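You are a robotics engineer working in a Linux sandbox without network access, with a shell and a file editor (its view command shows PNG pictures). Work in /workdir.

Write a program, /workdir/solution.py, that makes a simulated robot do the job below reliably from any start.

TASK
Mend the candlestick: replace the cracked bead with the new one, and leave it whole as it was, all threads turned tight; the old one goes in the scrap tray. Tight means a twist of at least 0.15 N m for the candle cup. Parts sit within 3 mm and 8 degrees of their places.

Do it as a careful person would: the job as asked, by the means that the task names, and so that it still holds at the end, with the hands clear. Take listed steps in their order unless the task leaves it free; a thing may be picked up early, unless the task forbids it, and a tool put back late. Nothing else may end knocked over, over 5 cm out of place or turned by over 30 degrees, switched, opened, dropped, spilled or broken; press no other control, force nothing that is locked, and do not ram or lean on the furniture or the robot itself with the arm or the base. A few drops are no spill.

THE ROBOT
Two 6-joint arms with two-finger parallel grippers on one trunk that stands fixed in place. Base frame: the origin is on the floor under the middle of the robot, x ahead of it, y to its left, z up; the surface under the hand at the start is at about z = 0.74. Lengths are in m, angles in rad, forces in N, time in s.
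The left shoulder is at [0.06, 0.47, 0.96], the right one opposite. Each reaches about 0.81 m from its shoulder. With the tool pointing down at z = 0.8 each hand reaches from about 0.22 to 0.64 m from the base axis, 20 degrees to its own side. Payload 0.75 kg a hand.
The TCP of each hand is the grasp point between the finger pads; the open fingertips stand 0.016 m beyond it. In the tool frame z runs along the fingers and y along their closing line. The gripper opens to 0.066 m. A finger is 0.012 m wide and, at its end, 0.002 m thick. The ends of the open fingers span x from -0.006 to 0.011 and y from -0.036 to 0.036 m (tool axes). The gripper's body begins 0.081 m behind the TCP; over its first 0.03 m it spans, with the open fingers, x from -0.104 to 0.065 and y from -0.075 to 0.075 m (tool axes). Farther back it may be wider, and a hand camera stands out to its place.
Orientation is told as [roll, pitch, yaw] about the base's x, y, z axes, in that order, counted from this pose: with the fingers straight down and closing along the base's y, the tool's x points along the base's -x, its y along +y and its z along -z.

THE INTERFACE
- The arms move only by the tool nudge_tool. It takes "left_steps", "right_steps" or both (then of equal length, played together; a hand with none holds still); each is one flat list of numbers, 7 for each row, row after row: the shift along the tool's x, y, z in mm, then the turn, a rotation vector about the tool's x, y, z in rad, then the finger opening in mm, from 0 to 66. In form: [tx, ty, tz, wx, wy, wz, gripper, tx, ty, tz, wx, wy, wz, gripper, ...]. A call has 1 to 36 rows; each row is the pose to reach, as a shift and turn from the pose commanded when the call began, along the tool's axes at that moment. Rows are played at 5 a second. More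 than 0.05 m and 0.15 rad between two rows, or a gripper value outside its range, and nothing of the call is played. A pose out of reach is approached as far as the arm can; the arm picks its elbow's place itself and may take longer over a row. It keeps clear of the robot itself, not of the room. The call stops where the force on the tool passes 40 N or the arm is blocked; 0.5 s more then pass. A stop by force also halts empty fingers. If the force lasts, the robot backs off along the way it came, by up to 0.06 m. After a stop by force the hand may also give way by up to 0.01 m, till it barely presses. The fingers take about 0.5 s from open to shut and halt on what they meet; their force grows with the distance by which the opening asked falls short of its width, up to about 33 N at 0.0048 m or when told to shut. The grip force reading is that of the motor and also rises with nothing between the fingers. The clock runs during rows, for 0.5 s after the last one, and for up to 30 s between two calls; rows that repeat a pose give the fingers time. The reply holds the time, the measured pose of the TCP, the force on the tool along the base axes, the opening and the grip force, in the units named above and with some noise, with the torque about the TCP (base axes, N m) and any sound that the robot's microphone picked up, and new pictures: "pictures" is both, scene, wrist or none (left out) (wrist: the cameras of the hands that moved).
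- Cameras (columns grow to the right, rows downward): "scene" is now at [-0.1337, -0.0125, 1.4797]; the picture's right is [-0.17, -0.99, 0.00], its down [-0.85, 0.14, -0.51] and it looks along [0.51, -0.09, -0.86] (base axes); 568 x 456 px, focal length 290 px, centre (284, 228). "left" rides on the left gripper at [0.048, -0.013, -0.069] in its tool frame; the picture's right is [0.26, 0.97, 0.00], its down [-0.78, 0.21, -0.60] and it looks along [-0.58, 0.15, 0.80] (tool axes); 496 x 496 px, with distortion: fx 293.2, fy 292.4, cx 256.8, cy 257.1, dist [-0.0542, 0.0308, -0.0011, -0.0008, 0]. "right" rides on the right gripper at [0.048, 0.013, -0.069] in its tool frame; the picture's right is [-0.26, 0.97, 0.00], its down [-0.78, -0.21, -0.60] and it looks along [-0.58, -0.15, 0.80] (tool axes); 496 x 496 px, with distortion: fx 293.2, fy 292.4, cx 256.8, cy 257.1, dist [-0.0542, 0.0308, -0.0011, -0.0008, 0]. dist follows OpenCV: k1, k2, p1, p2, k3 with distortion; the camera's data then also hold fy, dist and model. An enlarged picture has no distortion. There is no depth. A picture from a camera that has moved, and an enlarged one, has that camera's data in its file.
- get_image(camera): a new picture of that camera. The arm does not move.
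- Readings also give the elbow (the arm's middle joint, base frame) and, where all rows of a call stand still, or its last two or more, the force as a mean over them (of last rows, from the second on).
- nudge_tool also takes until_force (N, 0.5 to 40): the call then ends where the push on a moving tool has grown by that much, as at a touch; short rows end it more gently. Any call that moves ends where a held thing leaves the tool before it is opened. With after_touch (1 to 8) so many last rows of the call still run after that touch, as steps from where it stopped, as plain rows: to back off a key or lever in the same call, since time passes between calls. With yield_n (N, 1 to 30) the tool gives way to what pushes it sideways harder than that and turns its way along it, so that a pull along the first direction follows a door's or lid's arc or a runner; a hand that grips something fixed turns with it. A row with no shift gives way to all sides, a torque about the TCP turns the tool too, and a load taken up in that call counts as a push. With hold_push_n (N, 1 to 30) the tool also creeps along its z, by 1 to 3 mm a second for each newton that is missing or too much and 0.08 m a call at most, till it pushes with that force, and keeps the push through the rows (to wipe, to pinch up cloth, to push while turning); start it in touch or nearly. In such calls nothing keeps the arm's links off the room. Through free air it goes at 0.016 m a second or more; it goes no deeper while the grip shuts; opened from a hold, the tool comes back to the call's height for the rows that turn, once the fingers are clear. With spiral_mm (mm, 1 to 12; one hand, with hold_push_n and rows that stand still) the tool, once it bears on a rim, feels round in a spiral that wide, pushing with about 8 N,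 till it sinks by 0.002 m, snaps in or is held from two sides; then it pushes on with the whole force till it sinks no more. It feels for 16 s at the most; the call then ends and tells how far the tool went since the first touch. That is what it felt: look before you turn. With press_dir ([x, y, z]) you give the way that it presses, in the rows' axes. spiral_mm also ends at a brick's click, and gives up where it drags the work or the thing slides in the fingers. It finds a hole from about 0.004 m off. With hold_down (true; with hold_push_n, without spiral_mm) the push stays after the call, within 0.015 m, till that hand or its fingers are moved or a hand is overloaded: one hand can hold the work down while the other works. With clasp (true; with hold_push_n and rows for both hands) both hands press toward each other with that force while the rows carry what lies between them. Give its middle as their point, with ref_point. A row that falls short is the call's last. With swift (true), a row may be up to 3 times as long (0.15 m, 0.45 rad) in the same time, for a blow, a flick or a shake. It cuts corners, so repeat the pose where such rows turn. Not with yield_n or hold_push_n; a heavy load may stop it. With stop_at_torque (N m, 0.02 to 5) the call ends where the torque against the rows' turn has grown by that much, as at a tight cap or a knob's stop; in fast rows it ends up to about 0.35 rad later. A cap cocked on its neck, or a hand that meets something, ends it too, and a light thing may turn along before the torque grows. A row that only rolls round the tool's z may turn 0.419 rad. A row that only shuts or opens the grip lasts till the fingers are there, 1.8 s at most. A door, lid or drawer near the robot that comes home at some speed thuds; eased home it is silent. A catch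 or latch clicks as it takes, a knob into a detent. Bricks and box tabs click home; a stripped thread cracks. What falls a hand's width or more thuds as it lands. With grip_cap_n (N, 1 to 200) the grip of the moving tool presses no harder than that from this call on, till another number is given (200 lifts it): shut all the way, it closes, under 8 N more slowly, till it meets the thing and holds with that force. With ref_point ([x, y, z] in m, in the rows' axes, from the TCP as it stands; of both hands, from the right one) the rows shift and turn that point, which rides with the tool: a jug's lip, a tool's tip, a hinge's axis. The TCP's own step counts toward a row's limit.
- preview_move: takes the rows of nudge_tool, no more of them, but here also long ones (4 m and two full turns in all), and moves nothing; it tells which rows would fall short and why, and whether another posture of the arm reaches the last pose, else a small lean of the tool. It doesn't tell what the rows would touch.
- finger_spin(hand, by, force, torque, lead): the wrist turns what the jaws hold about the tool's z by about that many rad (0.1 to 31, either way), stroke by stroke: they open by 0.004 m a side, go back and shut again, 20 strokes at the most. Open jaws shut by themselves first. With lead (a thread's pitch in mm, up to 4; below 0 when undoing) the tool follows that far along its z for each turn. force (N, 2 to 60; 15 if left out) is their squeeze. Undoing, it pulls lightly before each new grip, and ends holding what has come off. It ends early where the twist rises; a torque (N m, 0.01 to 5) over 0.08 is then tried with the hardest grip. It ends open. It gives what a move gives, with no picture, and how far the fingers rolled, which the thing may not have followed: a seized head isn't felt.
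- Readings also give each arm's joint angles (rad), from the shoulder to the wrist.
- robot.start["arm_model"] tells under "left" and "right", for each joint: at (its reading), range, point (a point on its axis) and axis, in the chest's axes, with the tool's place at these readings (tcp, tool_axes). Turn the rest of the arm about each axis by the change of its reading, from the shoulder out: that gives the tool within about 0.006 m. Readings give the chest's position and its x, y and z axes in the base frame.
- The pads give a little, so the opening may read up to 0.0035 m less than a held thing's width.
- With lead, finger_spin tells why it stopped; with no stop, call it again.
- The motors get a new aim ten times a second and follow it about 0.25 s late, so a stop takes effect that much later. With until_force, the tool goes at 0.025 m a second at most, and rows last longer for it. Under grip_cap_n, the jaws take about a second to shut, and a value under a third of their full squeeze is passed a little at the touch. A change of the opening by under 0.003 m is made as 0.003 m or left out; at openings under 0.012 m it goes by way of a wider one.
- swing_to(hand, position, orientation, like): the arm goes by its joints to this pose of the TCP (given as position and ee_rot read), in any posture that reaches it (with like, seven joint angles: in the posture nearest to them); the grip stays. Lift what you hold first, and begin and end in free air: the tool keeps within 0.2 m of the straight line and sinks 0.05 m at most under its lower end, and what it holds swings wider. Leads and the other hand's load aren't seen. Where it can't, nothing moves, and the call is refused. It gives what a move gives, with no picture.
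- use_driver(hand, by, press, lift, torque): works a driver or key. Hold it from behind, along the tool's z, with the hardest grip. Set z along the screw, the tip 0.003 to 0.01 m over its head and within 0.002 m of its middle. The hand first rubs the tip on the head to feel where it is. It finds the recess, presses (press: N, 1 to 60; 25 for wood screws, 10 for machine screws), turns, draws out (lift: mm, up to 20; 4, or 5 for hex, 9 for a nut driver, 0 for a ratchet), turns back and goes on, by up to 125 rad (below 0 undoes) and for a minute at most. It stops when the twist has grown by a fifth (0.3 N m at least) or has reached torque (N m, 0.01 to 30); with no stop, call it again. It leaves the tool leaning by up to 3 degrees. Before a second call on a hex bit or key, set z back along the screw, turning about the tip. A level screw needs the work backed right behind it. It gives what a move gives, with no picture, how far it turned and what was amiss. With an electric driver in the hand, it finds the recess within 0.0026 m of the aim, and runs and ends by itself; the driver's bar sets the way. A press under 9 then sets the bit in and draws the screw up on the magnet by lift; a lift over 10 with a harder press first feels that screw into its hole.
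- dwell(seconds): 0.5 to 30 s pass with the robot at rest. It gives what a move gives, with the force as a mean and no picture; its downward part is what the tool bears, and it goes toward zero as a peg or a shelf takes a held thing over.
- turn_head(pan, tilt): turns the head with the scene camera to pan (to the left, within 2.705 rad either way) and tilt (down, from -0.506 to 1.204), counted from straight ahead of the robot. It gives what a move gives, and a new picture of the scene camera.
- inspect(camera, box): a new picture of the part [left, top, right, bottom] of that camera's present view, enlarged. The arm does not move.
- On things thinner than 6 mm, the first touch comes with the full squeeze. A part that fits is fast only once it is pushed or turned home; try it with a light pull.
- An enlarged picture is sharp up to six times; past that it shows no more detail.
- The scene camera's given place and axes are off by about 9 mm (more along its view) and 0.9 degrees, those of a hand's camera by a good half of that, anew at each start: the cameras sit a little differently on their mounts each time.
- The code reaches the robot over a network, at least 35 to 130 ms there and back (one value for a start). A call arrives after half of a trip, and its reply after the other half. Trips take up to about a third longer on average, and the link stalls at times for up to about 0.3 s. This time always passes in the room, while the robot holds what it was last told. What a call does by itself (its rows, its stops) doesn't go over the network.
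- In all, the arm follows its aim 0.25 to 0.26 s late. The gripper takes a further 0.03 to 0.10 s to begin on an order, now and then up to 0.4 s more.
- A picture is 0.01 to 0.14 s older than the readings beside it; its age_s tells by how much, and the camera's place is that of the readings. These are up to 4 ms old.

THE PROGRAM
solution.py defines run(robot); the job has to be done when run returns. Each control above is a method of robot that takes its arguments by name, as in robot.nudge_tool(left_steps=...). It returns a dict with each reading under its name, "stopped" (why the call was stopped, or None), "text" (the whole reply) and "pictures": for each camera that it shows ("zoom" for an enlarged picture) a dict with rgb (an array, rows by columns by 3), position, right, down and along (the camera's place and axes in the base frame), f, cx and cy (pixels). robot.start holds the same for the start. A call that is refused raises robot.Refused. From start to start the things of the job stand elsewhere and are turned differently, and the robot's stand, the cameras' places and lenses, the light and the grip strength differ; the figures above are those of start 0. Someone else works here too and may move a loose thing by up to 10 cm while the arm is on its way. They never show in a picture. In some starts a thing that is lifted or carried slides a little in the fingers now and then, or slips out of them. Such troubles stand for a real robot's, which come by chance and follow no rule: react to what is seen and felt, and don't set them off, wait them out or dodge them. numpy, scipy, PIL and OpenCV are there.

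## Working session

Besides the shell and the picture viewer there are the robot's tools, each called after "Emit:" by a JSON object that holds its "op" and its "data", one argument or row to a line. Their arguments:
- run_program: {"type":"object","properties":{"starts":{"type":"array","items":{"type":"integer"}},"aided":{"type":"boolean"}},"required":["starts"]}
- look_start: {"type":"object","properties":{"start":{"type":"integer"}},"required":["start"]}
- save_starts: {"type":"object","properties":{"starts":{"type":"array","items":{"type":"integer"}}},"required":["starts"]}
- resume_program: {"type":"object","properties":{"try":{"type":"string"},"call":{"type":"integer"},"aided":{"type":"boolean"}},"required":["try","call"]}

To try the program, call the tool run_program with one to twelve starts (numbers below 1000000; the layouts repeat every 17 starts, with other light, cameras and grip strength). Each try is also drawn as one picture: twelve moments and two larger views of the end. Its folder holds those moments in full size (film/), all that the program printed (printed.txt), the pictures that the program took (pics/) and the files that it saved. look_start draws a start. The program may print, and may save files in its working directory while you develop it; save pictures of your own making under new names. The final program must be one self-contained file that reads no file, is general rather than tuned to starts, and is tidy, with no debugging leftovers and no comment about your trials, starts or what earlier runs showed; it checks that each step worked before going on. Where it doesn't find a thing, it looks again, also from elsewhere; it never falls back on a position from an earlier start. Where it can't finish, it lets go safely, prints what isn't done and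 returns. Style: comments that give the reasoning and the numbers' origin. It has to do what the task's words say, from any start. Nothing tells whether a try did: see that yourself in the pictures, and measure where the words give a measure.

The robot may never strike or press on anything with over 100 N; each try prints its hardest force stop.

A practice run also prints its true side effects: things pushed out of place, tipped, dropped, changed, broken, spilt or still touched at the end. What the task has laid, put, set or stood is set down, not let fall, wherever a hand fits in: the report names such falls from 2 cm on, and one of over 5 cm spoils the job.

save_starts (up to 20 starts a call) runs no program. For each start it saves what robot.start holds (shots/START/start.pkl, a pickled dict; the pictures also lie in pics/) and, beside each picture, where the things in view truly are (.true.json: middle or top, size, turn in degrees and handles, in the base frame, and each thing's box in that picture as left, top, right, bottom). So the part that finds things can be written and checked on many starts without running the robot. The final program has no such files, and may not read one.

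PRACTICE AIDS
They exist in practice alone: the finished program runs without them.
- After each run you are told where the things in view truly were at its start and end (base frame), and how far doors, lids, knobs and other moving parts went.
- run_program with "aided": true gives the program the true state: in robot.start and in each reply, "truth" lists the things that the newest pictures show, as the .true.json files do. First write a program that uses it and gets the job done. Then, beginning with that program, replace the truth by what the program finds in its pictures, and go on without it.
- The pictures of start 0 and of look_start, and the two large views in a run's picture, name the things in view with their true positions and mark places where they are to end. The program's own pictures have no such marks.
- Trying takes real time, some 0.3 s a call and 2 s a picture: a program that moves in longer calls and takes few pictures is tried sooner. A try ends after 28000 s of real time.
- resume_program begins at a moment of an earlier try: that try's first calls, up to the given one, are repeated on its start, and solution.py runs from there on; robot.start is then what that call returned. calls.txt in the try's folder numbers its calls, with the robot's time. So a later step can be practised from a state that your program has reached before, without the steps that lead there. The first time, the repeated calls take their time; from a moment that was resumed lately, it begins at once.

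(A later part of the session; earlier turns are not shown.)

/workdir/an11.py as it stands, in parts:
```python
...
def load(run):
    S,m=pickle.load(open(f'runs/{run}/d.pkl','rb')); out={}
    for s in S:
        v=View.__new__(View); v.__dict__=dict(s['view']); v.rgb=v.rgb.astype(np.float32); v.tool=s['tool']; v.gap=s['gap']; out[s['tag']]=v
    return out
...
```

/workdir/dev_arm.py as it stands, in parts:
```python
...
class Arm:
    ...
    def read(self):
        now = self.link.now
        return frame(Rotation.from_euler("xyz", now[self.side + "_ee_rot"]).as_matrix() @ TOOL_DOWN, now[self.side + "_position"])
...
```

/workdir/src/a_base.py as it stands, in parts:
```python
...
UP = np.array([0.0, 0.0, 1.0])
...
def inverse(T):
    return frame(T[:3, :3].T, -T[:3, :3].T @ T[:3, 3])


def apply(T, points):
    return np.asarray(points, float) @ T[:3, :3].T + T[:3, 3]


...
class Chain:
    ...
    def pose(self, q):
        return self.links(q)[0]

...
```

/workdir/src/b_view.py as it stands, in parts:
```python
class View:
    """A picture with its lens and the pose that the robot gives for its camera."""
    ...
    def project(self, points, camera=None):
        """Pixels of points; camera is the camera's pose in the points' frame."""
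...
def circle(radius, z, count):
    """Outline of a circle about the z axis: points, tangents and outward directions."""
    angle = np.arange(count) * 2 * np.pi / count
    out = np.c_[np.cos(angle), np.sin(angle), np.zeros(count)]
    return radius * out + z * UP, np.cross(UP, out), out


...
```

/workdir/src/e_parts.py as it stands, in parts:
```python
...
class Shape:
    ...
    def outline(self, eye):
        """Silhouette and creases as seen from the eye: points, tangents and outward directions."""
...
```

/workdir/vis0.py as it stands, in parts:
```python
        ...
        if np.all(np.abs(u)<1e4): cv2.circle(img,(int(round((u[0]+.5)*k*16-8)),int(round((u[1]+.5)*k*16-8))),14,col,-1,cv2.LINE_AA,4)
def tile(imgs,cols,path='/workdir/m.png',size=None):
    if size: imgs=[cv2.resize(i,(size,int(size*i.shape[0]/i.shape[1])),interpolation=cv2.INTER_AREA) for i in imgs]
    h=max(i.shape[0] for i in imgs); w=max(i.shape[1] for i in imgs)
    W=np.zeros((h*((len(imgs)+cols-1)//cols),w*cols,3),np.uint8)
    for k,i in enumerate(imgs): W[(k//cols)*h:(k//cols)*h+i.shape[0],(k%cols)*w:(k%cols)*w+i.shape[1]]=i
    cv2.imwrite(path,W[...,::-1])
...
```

View /workdir/runs/022_start1/film.png

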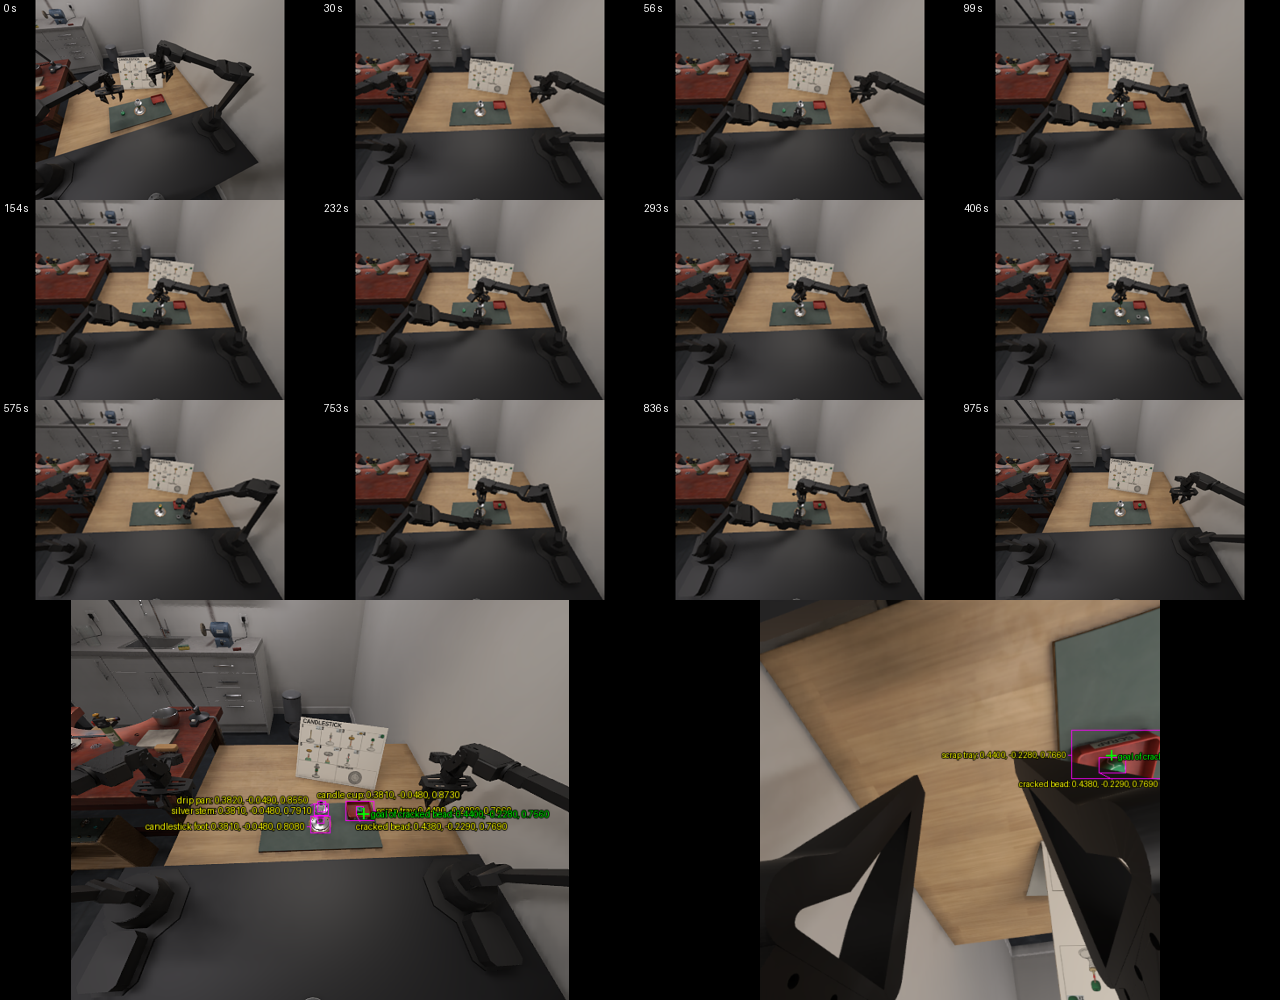

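```bash
cd /workdir && grep -n "" runs/022_start1/log.txt | sed 's/ | .*//' | cut -c1-150 | tail -n 175 | grep -v "conv" | awk 'NR<25 || NR>95'; grep "END" runs/022_start1/log.txt; ls runs/022_start1 | head -30; tail -5 runs/022_start1/calls.txt; grep -n "shot 49\|shot 50" runs/022_start1/log.txt
```

```text
572:             < move r #251 to [  1.7   2.7 143.8] miss 1.4 0.0 0.002 F [-1.1, -1.7, -1.0] gap 0.0551 gf 12.8
573:             < look shot 61 board True fingers 2 tcp [ -0.    2.6 143.8] gap 0.0551
578:          < see_held held mid [ 3.4 -0.4 18.1] axis [-0.004 -0.002 -1.   ] world mid [ -1.7  -0.3 125.7]
579:          < move r #253 to [  1.3   2.3 140.6] miss 1.2 0.6 0.006 F [-1.8, -2.5, -0.4] gap 0.0551 gf 13.0
580:          < move r #254 to [  1.3   2.3 140.6] miss 0.6 0.7 0.002 F [-1.0, -1.6, -1.1] gap 0.0551 gf 13.1
581:          < move r #255 to [  1.3   2.3 140.6] miss 0.3 -0.6 0.004 F [-1.4, -1.7, -2.7] gap 0.0551 gf 12.8
582:          < move r #256 to [  1.3   2.3 126.6] miss 0.4 0.3 0.001 F [-0.5, 0.0, 1.0] gap 0.0551 gf 12.6
583:             < look shot 62 board True fingers 2 tcp [  0.9   2.3 126.9] gap 0.0551
585:          < see_held held mid [ 3.7 -0.5 18.3] axis [-0.004 -0.002 -1.   ] world mid [ -1.   -0.9 108.6]
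586:          < move r #258 to [  1.5   2.6 120.3] miss 0.3 2.3 0.002 F [-2.9, -4.6, 0.5] gap 0.0551 gf 12.7
587:             < look shot 63 board True fingers 2 tcp [  1.3   2.7 122.7] gap 0.0551
589:          < see_held held mid [ 3.5 -0.3 20.7] axis [-0.004 -0.002 -1.   ] world mid [ -0.5  -0.2 102. ]
590:          > let_go (right, drip pan, T[-0.4 -0.5 98. ]z[0. 0. 1.]) #259 t=591.4
591:             < grip (66.0,) F [-2.2, -3.5, -0.7] gap 0.066 gf 0.1
592:             < move r #261 to [  2.4   3.9 149.1] miss 1.0 -1.0 0.005 F [0.4, 1.9, -0.7] gap 0.066 gf 0.0
593:                < look shot 64 board True fingers 2 tcp [  3.1   4.6 148. ] gap 0.066
595:             < sight drip pan on the rod mid [ -0.7  -0.6 104.4] off [-0.2 -0.4  0.9] foot [-0.7 -0.7  0. ]
596:CHECKPOINT 262_bring_cup 262
597: > bring (candle cup, on the rod) #262 t=594.5
598:    > plan (candle cup, on the rod) #262 t=594.5
599:    < plan (right, T[-395.6   43.9 -720. ]z[ 0.  0. -1.], T[ -71.9 -141.6   31.5]z[ 0.  0. -1.])
600:    > pick (right, T[-395.6   43.9 -720. ]z[ 0.  0. -1.], T[ -71.9 -141.6   31.5]z[ 0.  0. -1.], candle cup) #262 t=594.5
601:          < move r #263 to [ -71.9 -141.6   81.5] miss 1.3 -1.2 0.001 F [-1.6, -2.0, -0.2] gap 0.0422 gf 0.0
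602:          < look shot 65 board True fingers 2 tcp [ -70.6 -142.    80.2] gap 0.0422
701:       < move r #321 to [ -1.   -0.1 136.4] miss 0.6 0.8 0.003 F [-2.7, -2.7, -2.1] gap 0.0422 gf 0.2
702:       < grip (0, 10) F [-2.8, -3.5, 0.8] gap 0.0269 gf 8.5
703:       < move r #324 to [ -1.   -0.1 135.2] miss 1.0 0.6 0.004 F [0.3, 1.6, 0.3] gap 0.0269 gf 8.1
704:       < grip (42.0,) F [-2.0, -4.6, -0.4] gap 0.0418 gf 0.1
705:       < move r #327 to [ -1.   -0.1 135.7] miss 1.9 -0.3 0.004 F [-1.8, -1.4, -0.4] gap 0.0418 gf 0.1
706:       < move r #328 to [ -1.   -0.1 135.7] miss 2.0 -0.5 0.004 F [4.4, 5.6, 0.5] gap 0.0418 gf 0.1
707:       < move r #329 to [ -1.   -0.1 135.7] miss 0.2 -2.4 0.005 F [5.8, 6.6, -0.6] gap 0.0418 gf 0.0
708:       < move r #330 to [ -1.   -0.1 135.7] miss 1.4 -0.4 0.002 F [1.4, 1.2, -1.0] gap 0.0418 gf 0.0
709:       < move r #331 to [ -1.   -0.1 135.7] miss 1.2 -0.3 0.004 F [-2.4, -3.7, -0.4] gap 0.0418 gf 0.1
710:       < move r #332 to [ -1.   -0.1 135.7] miss 0.4 0.8 0.004 F [1.1, 1.5, 0.1] gap 0.0418 gf 0.0
711:       < grip (0, 10) F [2.8, 3.4, 0.5] gap 0.0269 gf 7.6
712:       < move r #335 to [ -1.   -0.1 134.4] miss 1.3 -0.4 0.003 F [4.8, 4.7, 1.6] gap 0.0269 gf 7.8
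713:       < grip (42.0,) F [2.3, 2.6, -0.6] gap 0.0418 gf 0.1
714:       < move r #338 to [ -1.   -0.1 134.9] miss 1.2 -0.1 0.003 F [-0.4, -0.1, -1.4] gap 0.0418 gf 0.0
715:       < move r #339 to [ -1.   -0.1 134.9] miss 0.1 0.9 0.001 F [-4.0, -5.8, -1.3] gap 0.0418 gf 0.0
716:       < grip (0, 10) F [-1.1, -1.7, 0.1] gap 0.0272 gf 7.9
717:       < move r #342 to [ -1.   -0.1 133.6] miss 1.3 0.4 0.001 F [2.9, 2.0, -2.8] gap 0.0269 gf 9.5
718:       < grip (42.0,) F [-0.4, -0.5, -0.6] gap 0.0418 gf 0.1
719:       < move r #345 to [ -1.   -0.1 134.1] miss 0.8 -0.2 0.004 F [1.8, 3.1, -0.3] gap 0.0418 gf 0.1
720:       < move r #346 to [ -1.   -0.1 134.1] miss 0.1 1.5 0.003 F [-3.7, -5.5, -0.9] gap 0.0418 gf 0.0
721:       < grip (0, 10) F [1.2, 0.9, 1.6] gap 0.0269 gf 8.1
722:       < move r #349 to [ -1.   -0.1 133. ] miss 2.1 -1.3 0.002 F [-2.8, -4.2, -0.4] gap 0.0269 gf 7.9
723:       < grip (42.0,) F [4.3, 4.5, 1.2] gap 0.0418 gf 0.0
724:       < move r #352 to [ -1.   -0.1 133.5] miss 0.2 -1.1 0.002 F [4.1, 4.9, -0.6] gap 0.0418 gf 0.1
725:       < grip (0, 10) F [2.8, 3.0, 0.0] gap 0.0269 gf 8.7
726:       < move r #355 to [ -1.   -0.1 133. ] miss 1.5 0.3 0.007 F [1.1, 0.7, -1.1] gap 0.0272 gf 8.3
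727:       < grip (42.0,) F [0.5, 0.2, -0.2] gap 0.0422 gf 0.0
728:    > wind_up () #356 t=862.1
729:       < move r #357 to [ -1.   -0.1 133.5] miss 1.0 -0.9 0.003 F [-0.1, 0.9, 0.0] gap 0.0422 gf 0.2
730:       < move r #358 to [ -1.   -0.1 133.5] miss 2.6 -1.6 0.003 F [-0.6, -1.0, -1.9] gap 0.0422 gf 0.1
731:       < move r #359 to [ -1.   -0.1 133.5] miss 0.7 -0.2 0.004 F [-2.4, -1.5, 0.2] gap 0.0422 gf 0.0
732:       < grip (0, 200) F [0.4, 0.1, 0.2] gap 0.0262 gf 31.1
733:       < grip (42.0,) F [2.2, 2.1, -0.5] gap 0.0425 gf 0.0
734:    < wind_up 0.2447
735:    > leave_cup () #439 t=954.5
736:       < grip (42.0,) F [1.8, 1.3, -0.2] gap 0.0425 gf 0.1
737:       < move r #441 to [ -1.   -0.1 172. ] miss 1.4 -0.4 0.004 F [2.4, 2.6, -0.6] gap 0.0425 gf 0.0
738:          < look shot 77 board True fingers 2 tcp [ -0.1   0.9 171.6] gap 0.0425
740:       < sight candle cup on the rod mid [  0.7  -0.4 120.4] off [ 1.7 -0.2 -0.1] foot [ 0.2 -0.8  0. ]
741:    < leave_cup 0.1014
742:    > release_foot () #442 t=957.5
743:          < move r #443 to [-100.7 -357.7  248. ] miss 0.8 -0.1 0.009 F [3.5, 1.0, 1.0] gap 0.0425 gf 0.0
744:       < move l #444 to [-118.2   31.8  130.6] miss 0.3 0.3 0.005 F [0.9, -2.7, -1.4] gap 0.0 gf 24.7
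745:    < move l #445 to [-96.5 442.3 248. ] miss 0.5 1.2 0.012 F [1.1, -0.6, 1.0] gap 0.0479 gf 0.1
746:END 445 974.9 real 2319 cpu 75
END 445 974.9 real 2319 cpu 75
calls.txt
ck_117_bring_pan.txt
ck_133_bring_collar.txt
ck_153_bring_bead.txt
ck_172_bring_bead.txt
ck_199_bring_collar.txt
ck_241_bring_pan.txt
ck_24_unscrew.txt
ck_262_bring_cup.txt
ck_288_tighten.txt
ck_95_bring_cup.txt
d.pkl
film
film.png
log.txt
pics
printed.txt
solution.py
441 957.5 s nudge_tool
442 957.6 s get_image
443 964.3 s nudge_tool
444 968.7 s nudge_tool
445 974.9 s nudge_tool
467:          < look shot 49 board True fingers 2 tcp [ -62.2 -107.3   58.9] gap 0.0258 | foot [-1. -1. 56.] y-91.0 t0 | cup [ -74. -144.   19.] y21.0 t0 | pan [ -80. -211.    5.] y-85.0 t0 | collar [ -62. -108.   45.] y-38.0 t1 | cracked [  57. -181.   17.] y-145.0 t0 | new [-1. -1. 76.] y-15.0 t0
485:       < look shot 50 board True fingers 2 tcp [-66.2 -95.5 171.1] gap 0.0415 | foot [-1. -1. 56.] y-91.0 t0 | cup [ -74. -144.   19.] y21.0 t0 | pan [ -80. -211.    5.] y-85.0 t0 | collar [-17. -83.   4.] y166.0 t180 | cracked [  57. -181.   17.] y-145.0 t0 | new [-1. -1. 76.] y-15.0 t0
```

```bash
cd /workdir && cat > off.py <<'EOF'
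# offline helpers
import pickle,sys,glob,json,os
for f in sorted(glob.glob('/workdir/src/[a-h]_*.py')): exec(compile(open(f).read(),f,'exec'))
np.set_printoptions(precision=4, suppress=True, linewidth=170)
def mm(v): return np.round(np.asarray(v)*1000,1)
def draw(img,uv,col=(255,0,255),k=1,r=12):
    for u in uv:
        if np.all(np.abs(u)<1e4): cv2.circle(img,(int(round((u[0]+.5)*k*16-8)),int(round((u[1]+.5)*k*16-8))),r,col,-1,cv2.LINE_AA,4)
def tile(imgs,cols,path='/workdir/m.png',size=None):
    if size: imgs=[cv2.resize(i,(size,int(size*i.shape[0]/i.shape[1])),interpolation=cv2.INTER_AREA) for i in imgs]
    h=max(i.shape[0] for i in imgs); w=max(i.shape[1] for i in imgs)
    W=np.zeros((h*((len(imgs)+cols-1)//cols),w*cols,3),np.uint8)
    for k,i in enumerate(imgs): W[(k//cols)*h:(k//cols)*h+i.shape[0],(k%cols)*w:(k%cols)*w+i.shape[1]]=i
    cv2.imwrite(path,W[...,::-1])
def loadpic(f):
    j=json.load(open(f[:-4]+'.json')); j['rgb']=cv2.imread(f)[...,::-1]; return View(j)
def ray(v,uv):
    d=np.r_[(np.array(uv)-v.centre)/v.focal,1]; return v.pose[:3,:3]@d
def onz(v,uv,z):
    d=ray(v,uv); return v.pose[:3,3]+d*(z-v.pose[2,3])/d[2]
def rundir(n): return glob.glob(f'/workdir/runs/{int(n):03d}_*')[0] if str(n).isdigit() else '/workdir/runs/'+n
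class Shots:
    def __init__(s,n): s.S,s.more=pickle.load(open(rundir(n)+'/d.pkl','rb'))
    def __len__(s): return len(s.S)
    def __getitem__(s,k):
        d=s.S[k]; v=View.__new__(View); v.__dict__=dict(d['view']); v.rgb=cv2.imdecode(v.rgb,1).astype(np.float32); v.meta=d; return v
def label(im,t): cv2.putText(im,str(t),(5,16),0,0.5,(255,255,0),1,cv2.LINE_AA); return im
def crop(v,point,half,size=300,gamma=0.7,camera=None,outline=None):
    cam=v.pose if camera is None else camera
    mid=v.project(point,cam); k=size/2/(half/np.linalg.norm(point-cam[:3,3])*v.focal[0])
    M=np.array([[k,0,size/2-k*mid[0]],[0,k,size/2-k*mid[1]]])
    im=cv2.warpAffine((255*(v.rgb/255)**gamma).astype(np.uint8),M,(size,size),flags=cv2.INTER_CUBIC)
    if outline is not None:
        shape,T=outline; c=inverse(T)@cam; draw(im,(v.project(shape.outline(c[:3,3])[0],c)-mid)*k+size/2,r=12)
    return im
EOF
cat > sh.py <<'EOF'
exec(open('/workdir/off.py').read())
S=Shots(sys.argv[1]); cols=int(sys.argv[2]); size=int(sys.argv[3])
tile([label((255*(S[int(k)].rgb/255)**0.75).astype(np.uint8),k) for k in sys.argv[4:]],cols,size=size)
EOF
cat > t.py <<'EOF'
exec(open('/workdir/off.py').read())
S=Shots(22); ims=[]
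for k in (28,32,48,49,51,52,53,57):
    v=S[k]; m=v.meta
    p=apply(m['tool']@m['held'],[0,0,.0045]) if m['held'] is not None else m['parts']['upper collar'][1][:3,3]+.0045*UP
    ims.append(label(crop(v,p,0.02),k))
tile(ims,4)
EOF
python3 t.py
```

```text
(no output)
```

View /workdir/m.png

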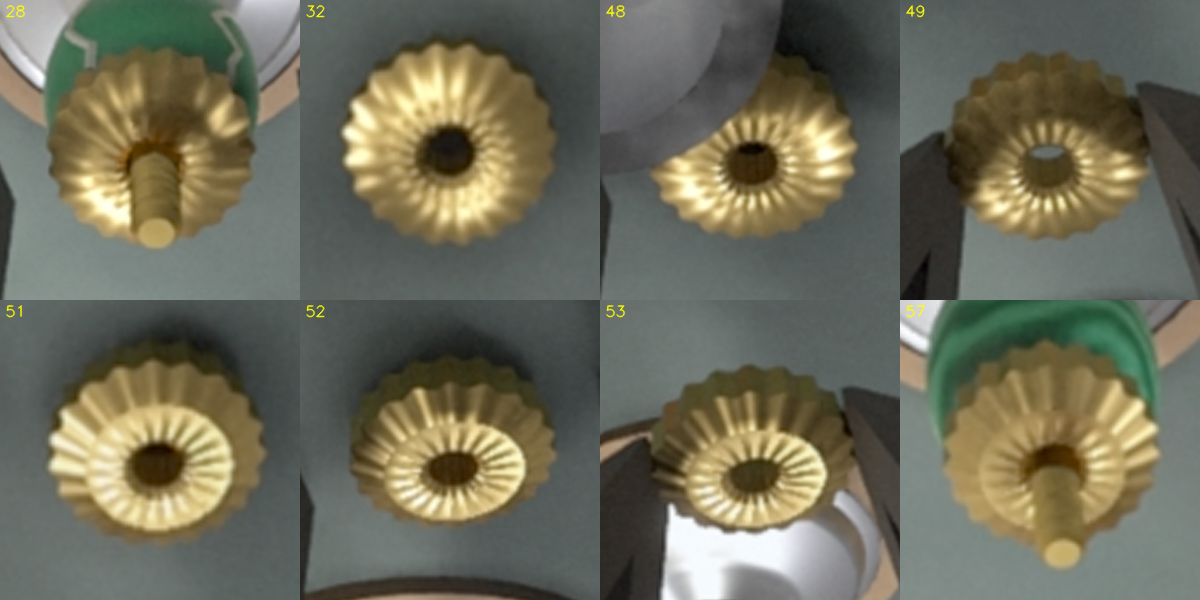

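```bash
cd /workdir && cat > solution.py <<'EOF'
import time
def run(robot):
    t0=time.time()
    robot.dwell(seconds=20)
    t1=time.time()
    robot.nudge_tool(right_steps=[0,0,-1,0,0,0,66]*36)
    t2=time.time()
    robot.get_image(camera="right")
    t3=time.time()
    open('log.txt','w').write(f"{t0:.0f} {t1-t0:.1f} {t2-t1:.1f} {t3-t2:.1f}\n")
    raise SystemError("timing only")
EOF
```

```text
(no output)
```

Emit:
{"op": "run_program", "data": {
  "starts": [0,1,2,3,4,5,6,7],
  "aided": true
}}

```text
start 0: the program crashed; ended at 28 s after 3 calls; force stops 0; side effects: none; picture: runs/023_start0/film.png
truly, at the start (base frame, m): silver stem middle [0.48, -0.048, 0.791], turned -90.0 degrees; gilt collar middle [0.48, -0.048, 0.81], turned -90.0 degrees; new bead middle [0.475, 0.061, 0.765], turned -132.0 degrees; drip pan middle [0.48, -0.048, 0.855], turned -90.0 degrees; candle cup middle [0.48, -0.048, 0.873], turned -90.0 degrees; cracked bead middle [0.48, -0.048, 0.828], turned -90.0 degrees; candle scrap top [0.54, -0.228, 0.756], turned -90.0 degrees; candlestick foot middle [0.48, -0.048, 0.808], turned -90.0 degrees; repair board middle [0.48, -0.048, 0.75], turned -90.0 degrees; scrap tray middle [0.54, -0.228, 0.766], turned -90.0 degrees
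truly, at the end (base frame, m): silver stem middle [0.48, -0.048, 0.791], turned -90.0 degrees; gilt collar middle [0.48, -0.048, 0.81], turned -90.0 degrees; new bead middle [0.475, 0.061, 0.765], turned -132.0 degrees; drip pan middle [0.48, -0.048, 0.855], turned -90.0 degrees; candle cup middle [0.48, -0.048, 0.873], turned -90.0 degrees; cracked bead middle [0.48, -0.048, 0.828], turned -90.0 degrees; candle scrap top [0.54, -0.228, 0.756], turned -90.0 degrees; candlestick foot middle [0.48, -0.048, 0.808], turned -90.0 degrees; repair board middle [0.48, -0.048, 0.75], turned -90.0 degrees; scrap tray middle [0.54, -0.228, 0.766], turned -90.0 degrees
Traceback (most recent call last):
  File "solution.py", line 11, in run
    raise SystemError("timing only")
SystemError: timing only

start 1: the program crashed; ended at 28 s after 3 calls; force stops 0; side effects: none; picture: runs/023_start1/film.png
truly, at the start (base frame, m): silver stem middle [0.38, -0.048, 0.791], turned -90.0 degrees; gilt collar middle [0.38, -0.048, 0.81], turned -90.0 degrees; new bead middle [0.388, 0.09, 0.765], turned 30.0 degrees; drip pan middle [0.38, -0.048, 0.855], turned -90.0 degrees; candle cup middle [0.38, -0.048, 0.873], turned -90.0 degrees; cracked bead middle [0.38, -0.048, 0.828], turned -90.0 degrees; candle scrap top [0.44, -0.228, 0.756], turned -90.0 degrees; candlestick foot middle [0.38, -0.048, 0.808], turned -90.0 degrees; repair board middle [0.38, -0.048, 0.75], turned -90.0 degrees; scrap tray middle [0.44, -0.228, 0.766], turned -90.0 degrees
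truly, at the end (base frame, m): silver stem middle [0.38, -0.048, 0.791], turned -90.0 degrees; gilt collar middle [0.38, -0.048, 0.81], turned -90.0 degrees; new bead middle [0.388, 0.09, 0.765], turned 30.0 degrees; drip pan middle [0.38, -0.048, 0.855], turned -90.0 degrees; candle cup middle [0.38, -0.048, 0.873], turned -90.0 degrees; cracked bead middle [0.38, -0.048, 0.828], turned -90.0 degrees; candle scrap top [0.44, -0.228, 0.756], turned -90.0 degrees; candlestick foot middle [0.38, -0.048, 0.808], turned -90.0 degrees; repair board middle [0.38, -0.048, 0.75], turned -90.0 degrees; scrap tray middle [0.44, -0.228, 0.766], turned -90.0 degrees
Traceback (most recent call last):
  File "solution.py", line 11, in run
    raise SystemError("timing only")
SystemError: timing only

start 2: the program crashed; ended at 28 s after 3 calls; force stops 0; side effects: none; picture: runs/023_start2/film.png
truly, at the start (base frame, m): silver stem middle [0.38, -0.048, 0.791], turned -90.0 degrees; gilt collar middle [0.38, -0.048, 0.81], turned -90.0 degrees; new bead middle [0.481, 0.002, 0.765], turned 122.0 degrees; drip pan middle [0.38, -0.048, 0.855], turned -90.0 degrees; candle cup middle [0.38, -0.048, 0.873], turned -90.0 degrees; cracked bead middle [0.38, -0.048, 0.828], turned -90.0 degrees; candle scrap top [0.44, -0.228, 0.756], turned -90.0 degrees; candlestick foot middle [0.38, -0.048, 0.808], turned -90.0 degrees; repair board middle [0.38, -0.048, 0.75], turned -90.0 degrees; scrap tray middle [0.44, -0.228, 0.766], turned -90.0 degrees; candlestick leaflet middle [0.731, -0.024, 0.873], turned -93.0 degrees
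truly, at the end (base frame, m): silver stem middle [0.38, -0.048, 0.791], turned -90.0 degrees; gilt collar middle [0.38, -0.048, 0.81], turned -90.0 degrees; new bead middle [0.481, 0.002, 0.765], turned 122.0 degrees; drip pan middle [0.38, -0.048, 0.855], turned -90.0 degrees; candle cup middle [0.38, -0.048, 0.873], turned -90.0 degrees; cracked bead middle [0.38, -0.048, 0.828], turned -90.0 degrees; candle scrap top [0.44, -0.228, 0.756], turned -90.0 degrees; candlestick foot middle [0.38, -0.048, 0.808], turned -90.0 degrees; repair board middle [0.38, -0.048, 0.75], turned -90.0 degrees; scrap tray middle [0.44, -0.228, 0.766], turned -90.0 degrees; candlestick leaflet middle [0.731, -0.024, 0.873], turned -93.0 degrees
Traceback (most recent call last):
  File "solution.py", line 11, in run
    raise SystemError("timing only")
SystemError: timing only

start 3: the program crashed; ended at 28 s after 3 calls; force stops 0; side effects: none; picture: runs/023_start3/film.png
truly, at the start (base frame, m): silver stem middle [0.48, -0.048, 0.791], turned -90.0 degrees; gilt collar middle [0.48, -0.048, 0.81], turned -90.0 degrees; new bead middle [0.486, 0.093, 0.765], turned 168.0 degrees; drip pan middle [0.48, -0.048, 0.855], turned -90.0 degrees; candle cup middle [0.48, -0.048, 0.873], turned -90.0 degrees; cracked bead middle [0.48, -0.048, 0.828], turned -90.0 degrees; candle scrap top [0.54, -0.228, 0.756], turned -90.0 degrees; candlestick foot middle [0.48, -0.048, 0.808], turned -90.0 degrees; scrap tray middle [0.54, -0.228, 0.766], turned -90.0 degrees; repair board middle [0.48, -0.048, 0.75], turned -90.0 degrees
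truly, at the end (base frame, m): silver stem middle [0.48, -0.048, 0.791], turned -90.0 degrees; gilt collar middle [0.48, -0.048, 0.81], turned -90.0 degrees; new bead middle [0.486, 0.093, 0.765], turned 168.0 degrees; drip pan middle [0.48, -0.048, 0.855], turned -90.0 degrees; candle cup middle [0.48, -0.048, 0.873], turned -90.0 degrees; cracked bead middle [0.48, -0.048, 0.828], turned -90.0 degrees; candle scrap top [0.54, -0.228, 0.756], turned -90.0 degrees; candlestick foot middle [0.48, -0.048, 0.808], turned -90.0 degrees; scrap tray middle [0.54, -0.228, 0.766], turned -90.0 degrees; repair board middle [0.48, -0.048, 0.75], turned -90.0 degrees
Traceback (most recent call last):
  File "solution.py", line 11, in run
    raise SystemError("timing only")
SystemError: timing only

start 4: the program crashed; ended at 29 s after 3 calls; force stops 0; side effects: none; picture: runs/023_start4/film.png
truly, at the start (base frame, m): silver stem middle [0.38, -0.098, 0.791], turned -90.0 degrees; gilt collar middle [0.38, -0.098, 0.81], turned -90.0 degrees; new bead middle [0.413, -0.009, 0.765], turned -179.0 degrees; drip pan middle [0.38, -0.098, 0.855], turned -90.0 degrees; candle cup middle [0.38, -0.098, 0.873], turned -90.0 degrees; cracked bead middle [0.38, -0.098, 0.828], turned -90.0 degrees; candle scrap top [0.44, -0.278, 0.756], turned -90.0 degrees; scrap tray middle [0.44, -0.278, 0.766], turned -90.0 degrees; candlestick foot middle [0.38, -0.098, 0.808], turned -90.0 degrees; repair board middle [0.38, -0.098, 0.75], turned -90.0 degrees; candlestick leaflet middle [0.723, -0.015, 0.873], turned -75.0 degrees
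truly, at the end (base frame, m): silver stem middle [0.38, -0.098, 0.791], turned -90.0 degrees; gilt collar middle [0.38, -0.098, 0.81], turned -90.0 degrees; new bead middle [0.413, -0.009, 0.765], turned -179.0 degrees; drip pan middle [0.38, -0.098, 0.855], turned -90.0 degrees; candle cup middle [0.38, -0.098, 0.873], turned -90.0 degrees; cracked bead middle [0.38, -0.098, 0.828], turned -90.0 degrees; candle scrap top [0.44, -0.278, 0.756], turned -90.0 degrees; scrap tray middle [0.44, -0.278, 0.766], turned -90.0 degrees; candlestick foot middle [0.38, -0.098, 0.808], turned -90.0 degrees; repair board middle [0.38, -0.098, 0.75], turned -90.0 degrees; candlestick leaflet middle [0.723, -0.015, 0.873], turned -75.0 degrees
Traceback (most recent call last):
  File "solution.py", line 11, in run
    raise SystemError("timing only")
SystemError: timing only

start 5: the program crashed; ended at 28 s after 3 calls; force stops 0; side effects: none; picture: runs/023_start5/film.png
truly, at the start (base frame, m): silver stem middle [0.43, -0.048, 0.791], turned -90.0 degrees; gilt collar middle [0.43, -0.048, 0.81], turned -90.0 degrees; new bead middle [0.401, 0.081, 0.765], turned -102.0 degrees; drip pan middle [0.43, -0.048, 0.855], turned -90.0 degrees; candle cup middle [0.43, -0.048, 0.873], turned -90.0 degrees; cracked bead middle [0.43, -0.048, 0.828], turned -90.0 degrees; candle scrap top [0.49, -0.228, 0.756], turned -90.0 degrees; candlestick foot middle [0.43, -0.048, 0.808], turned -90.0 degrees; repair board middle [0.43, -0.048, 0.75], turned -90.0 degrees; scrap tray middle [0.49, -0.228, 0.766], turned -90.0 degrees
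truly, at the end (base frame, m): silver stem middle [0.43, -0.048, 0.791], turned -90.0 degrees; gilt collar middle [0.43, -0.048, 0.81], turned -90.0 degrees; new bead middle [0.401, 0.081, 0.765], turned -102.0 degrees; drip pan middle [0.43, -0.048, 0.855], turned -90.0 degrees; candle cup middle [0.43, -0.048, 0.873], turned -90.0 degrees; cracked bead middle [0.43, -0.048, 0.828], turned -90.0 degrees; candle scrap top [0.49, -0.228, 0.756], turned -90.0 degrees; candlestick foot middle [0.43, -0.048, 0.808], turned -90.0 degrees; repair board middle [0.43, -0.048, 0.75], turned -90.0 degrees; scrap tray middle [0.49, -0.228, 0.766], turned -90.0 degrees
Traceback (most recent call last):
  File "solution.py", line 11, in run
    raise SystemError("timing only")
SystemError: timing only

start 6: the program crashed; ended at 28 s after 3 calls; force stops 0; side effects: none; picture: runs/023_start6/film.png
truly, at the start (base frame, m): silver stem middle [0.48, -0.098, 0.791], turned -90.0 degrees; gilt collar middle [0.48, -0.098, 0.81], turned -90.0 degrees; new bead middle [0.538, 0.005, 0.765], turned -144.0 degrees; drip pan middle [0.48, -0.098, 0.855], turned -90.0 degrees; candle cup middle [0.48, -0.098, 0.873], turned -90.0 degrees; cracked bead middle [0.48, -0.098, 0.828], turned -90.0 degrees; candle scrap top [0.54, -0.278, 0.756], turned -90.0 degrees; candlestick foot middle [0.48, -0.098, 0.808], turned -90.0 degrees; repair board middle [0.48, -0.098, 0.75], turned -90.0 degrees; scrap tray middle [0.54, -0.278, 0.766], turned -90.0 degrees
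truly, at the end (base frame, m): silver stem middle [0.48, -0.098, 0.791], turned -90.0 degrees; gilt collar middle [0.48, -0.098, 0.81], turned -90.0 degrees; new bead middle [0.538, 0.005, 0.765], turned -144.0 degrees; drip pan middle [0.48, -0.098, 0.855], turned -90.0 degrees; candle cup middle [0.48, -0.098, 0.873], turned -90.0 degrees; cracked bead middle [0.48, -0.098, 0.828], turned -90.0 degrees; candle scrap top [0.54, -0.278, 0.756], turned -90.0 degrees; candlestick foot middle [0.48, -0.098, 0.808], turned -90.0 degrees; repair board middle [0.48, -0.098, 0.75], turned -90.0 degrees; scrap tray middle [0.54, -0.278, 0.766], turned -90.0 degrees
Traceback (most recent call last):
  File "solution.py", line 11, in run
    raise SystemError("timing only")
SystemError: timing only

start 7: the program crashed; ended at 28 s after 3 calls; force stops 0; side effects: none; picture: runs/023_start7/film.png
truly, at the start (base frame, m): silver stem middle [0.33, -0.098, 0.791], turned -90.0 degrees; gilt collar middle [0.33, -0.098, 0.81], turned -90.0 degrees; new bead middle [0.418, 0.018, 0.765], turned 95.0 degrees; drip pan middle [0.33, -0.098, 0.855], turned -90.0 degrees; candle cup middle [0.33, -0.098, 0.873], turned -90.0 degrees; cracked bead middle [0.33, -0.098, 0.828], turned -90.0 degrees; candle scrap top [0.39, -0.278, 0.756], turned -90.0 degrees; candlestick foot middle [0.33, -0.098, 0.808], turned -90.0 degrees; scrap tray middle [0.39, -0.278, 0.766], turned -90.0 degrees; repair board middle [0.33, -0.098, 0.75], turned -90.0 degrees; candlestick leaflet middle [0.681, -0.018, 0.873], turned -85.0 degrees
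truly, at the end (base frame, m): silver stem middle [0.33, -0.098, 0.791], turned -90.0 degrees; gilt collar middle [0.33, -0.098, 0.81], turned -90.0 degrees; new bead middle [0.418, 0.018, 0.765], turned 95.0 degrees; drip pan middle [0.33, -0.098, 0.855], turned -90.0 degrees; candle cup middle [0.33, -0.098, 0.873], turned -90.0 degrees; cracked bead middle [0.33, -0.098, 0.828], turned -90.0 degrees; candle scrap top [0.39, -0.278, 0.756], turned -90.0 degrees; candlestick foot middle [0.33, -0.098, 0.808], turned -90.0 degrees; scrap tray middle [0.39, -0.278, 0.766], turned -90.0 degrees; repair board middle [0.33, -0.098, 0.75], turned -90.0 degrees; candlestick leaflet middle [0.681, -0.018, 0.873], turned -85.0 degrees
Traceback (most recent call last):
  File "solution.py", line 11, in run
    raise SystemError("timing only")
SystemError: timing only
```

```bash
cd /workdir; cat runs/02[3-9]_*/log.txt runs/030_*/log.txt
```

```text
1798289747 14.4 5.9 1.2
1798289718 17.5 7.4 1.8
1798289720 16.8 6.7 1.9
1798289751 14.1 5.6 1.2
1798289720 16.6 6.5 1.7
1798289749 14.6 5.3 1.2
1798289720 16.4 6.8 1.9
1798289750 15.2 5.0 1.1cat: 'runs/030_*/log.txt': No such file or directory
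```

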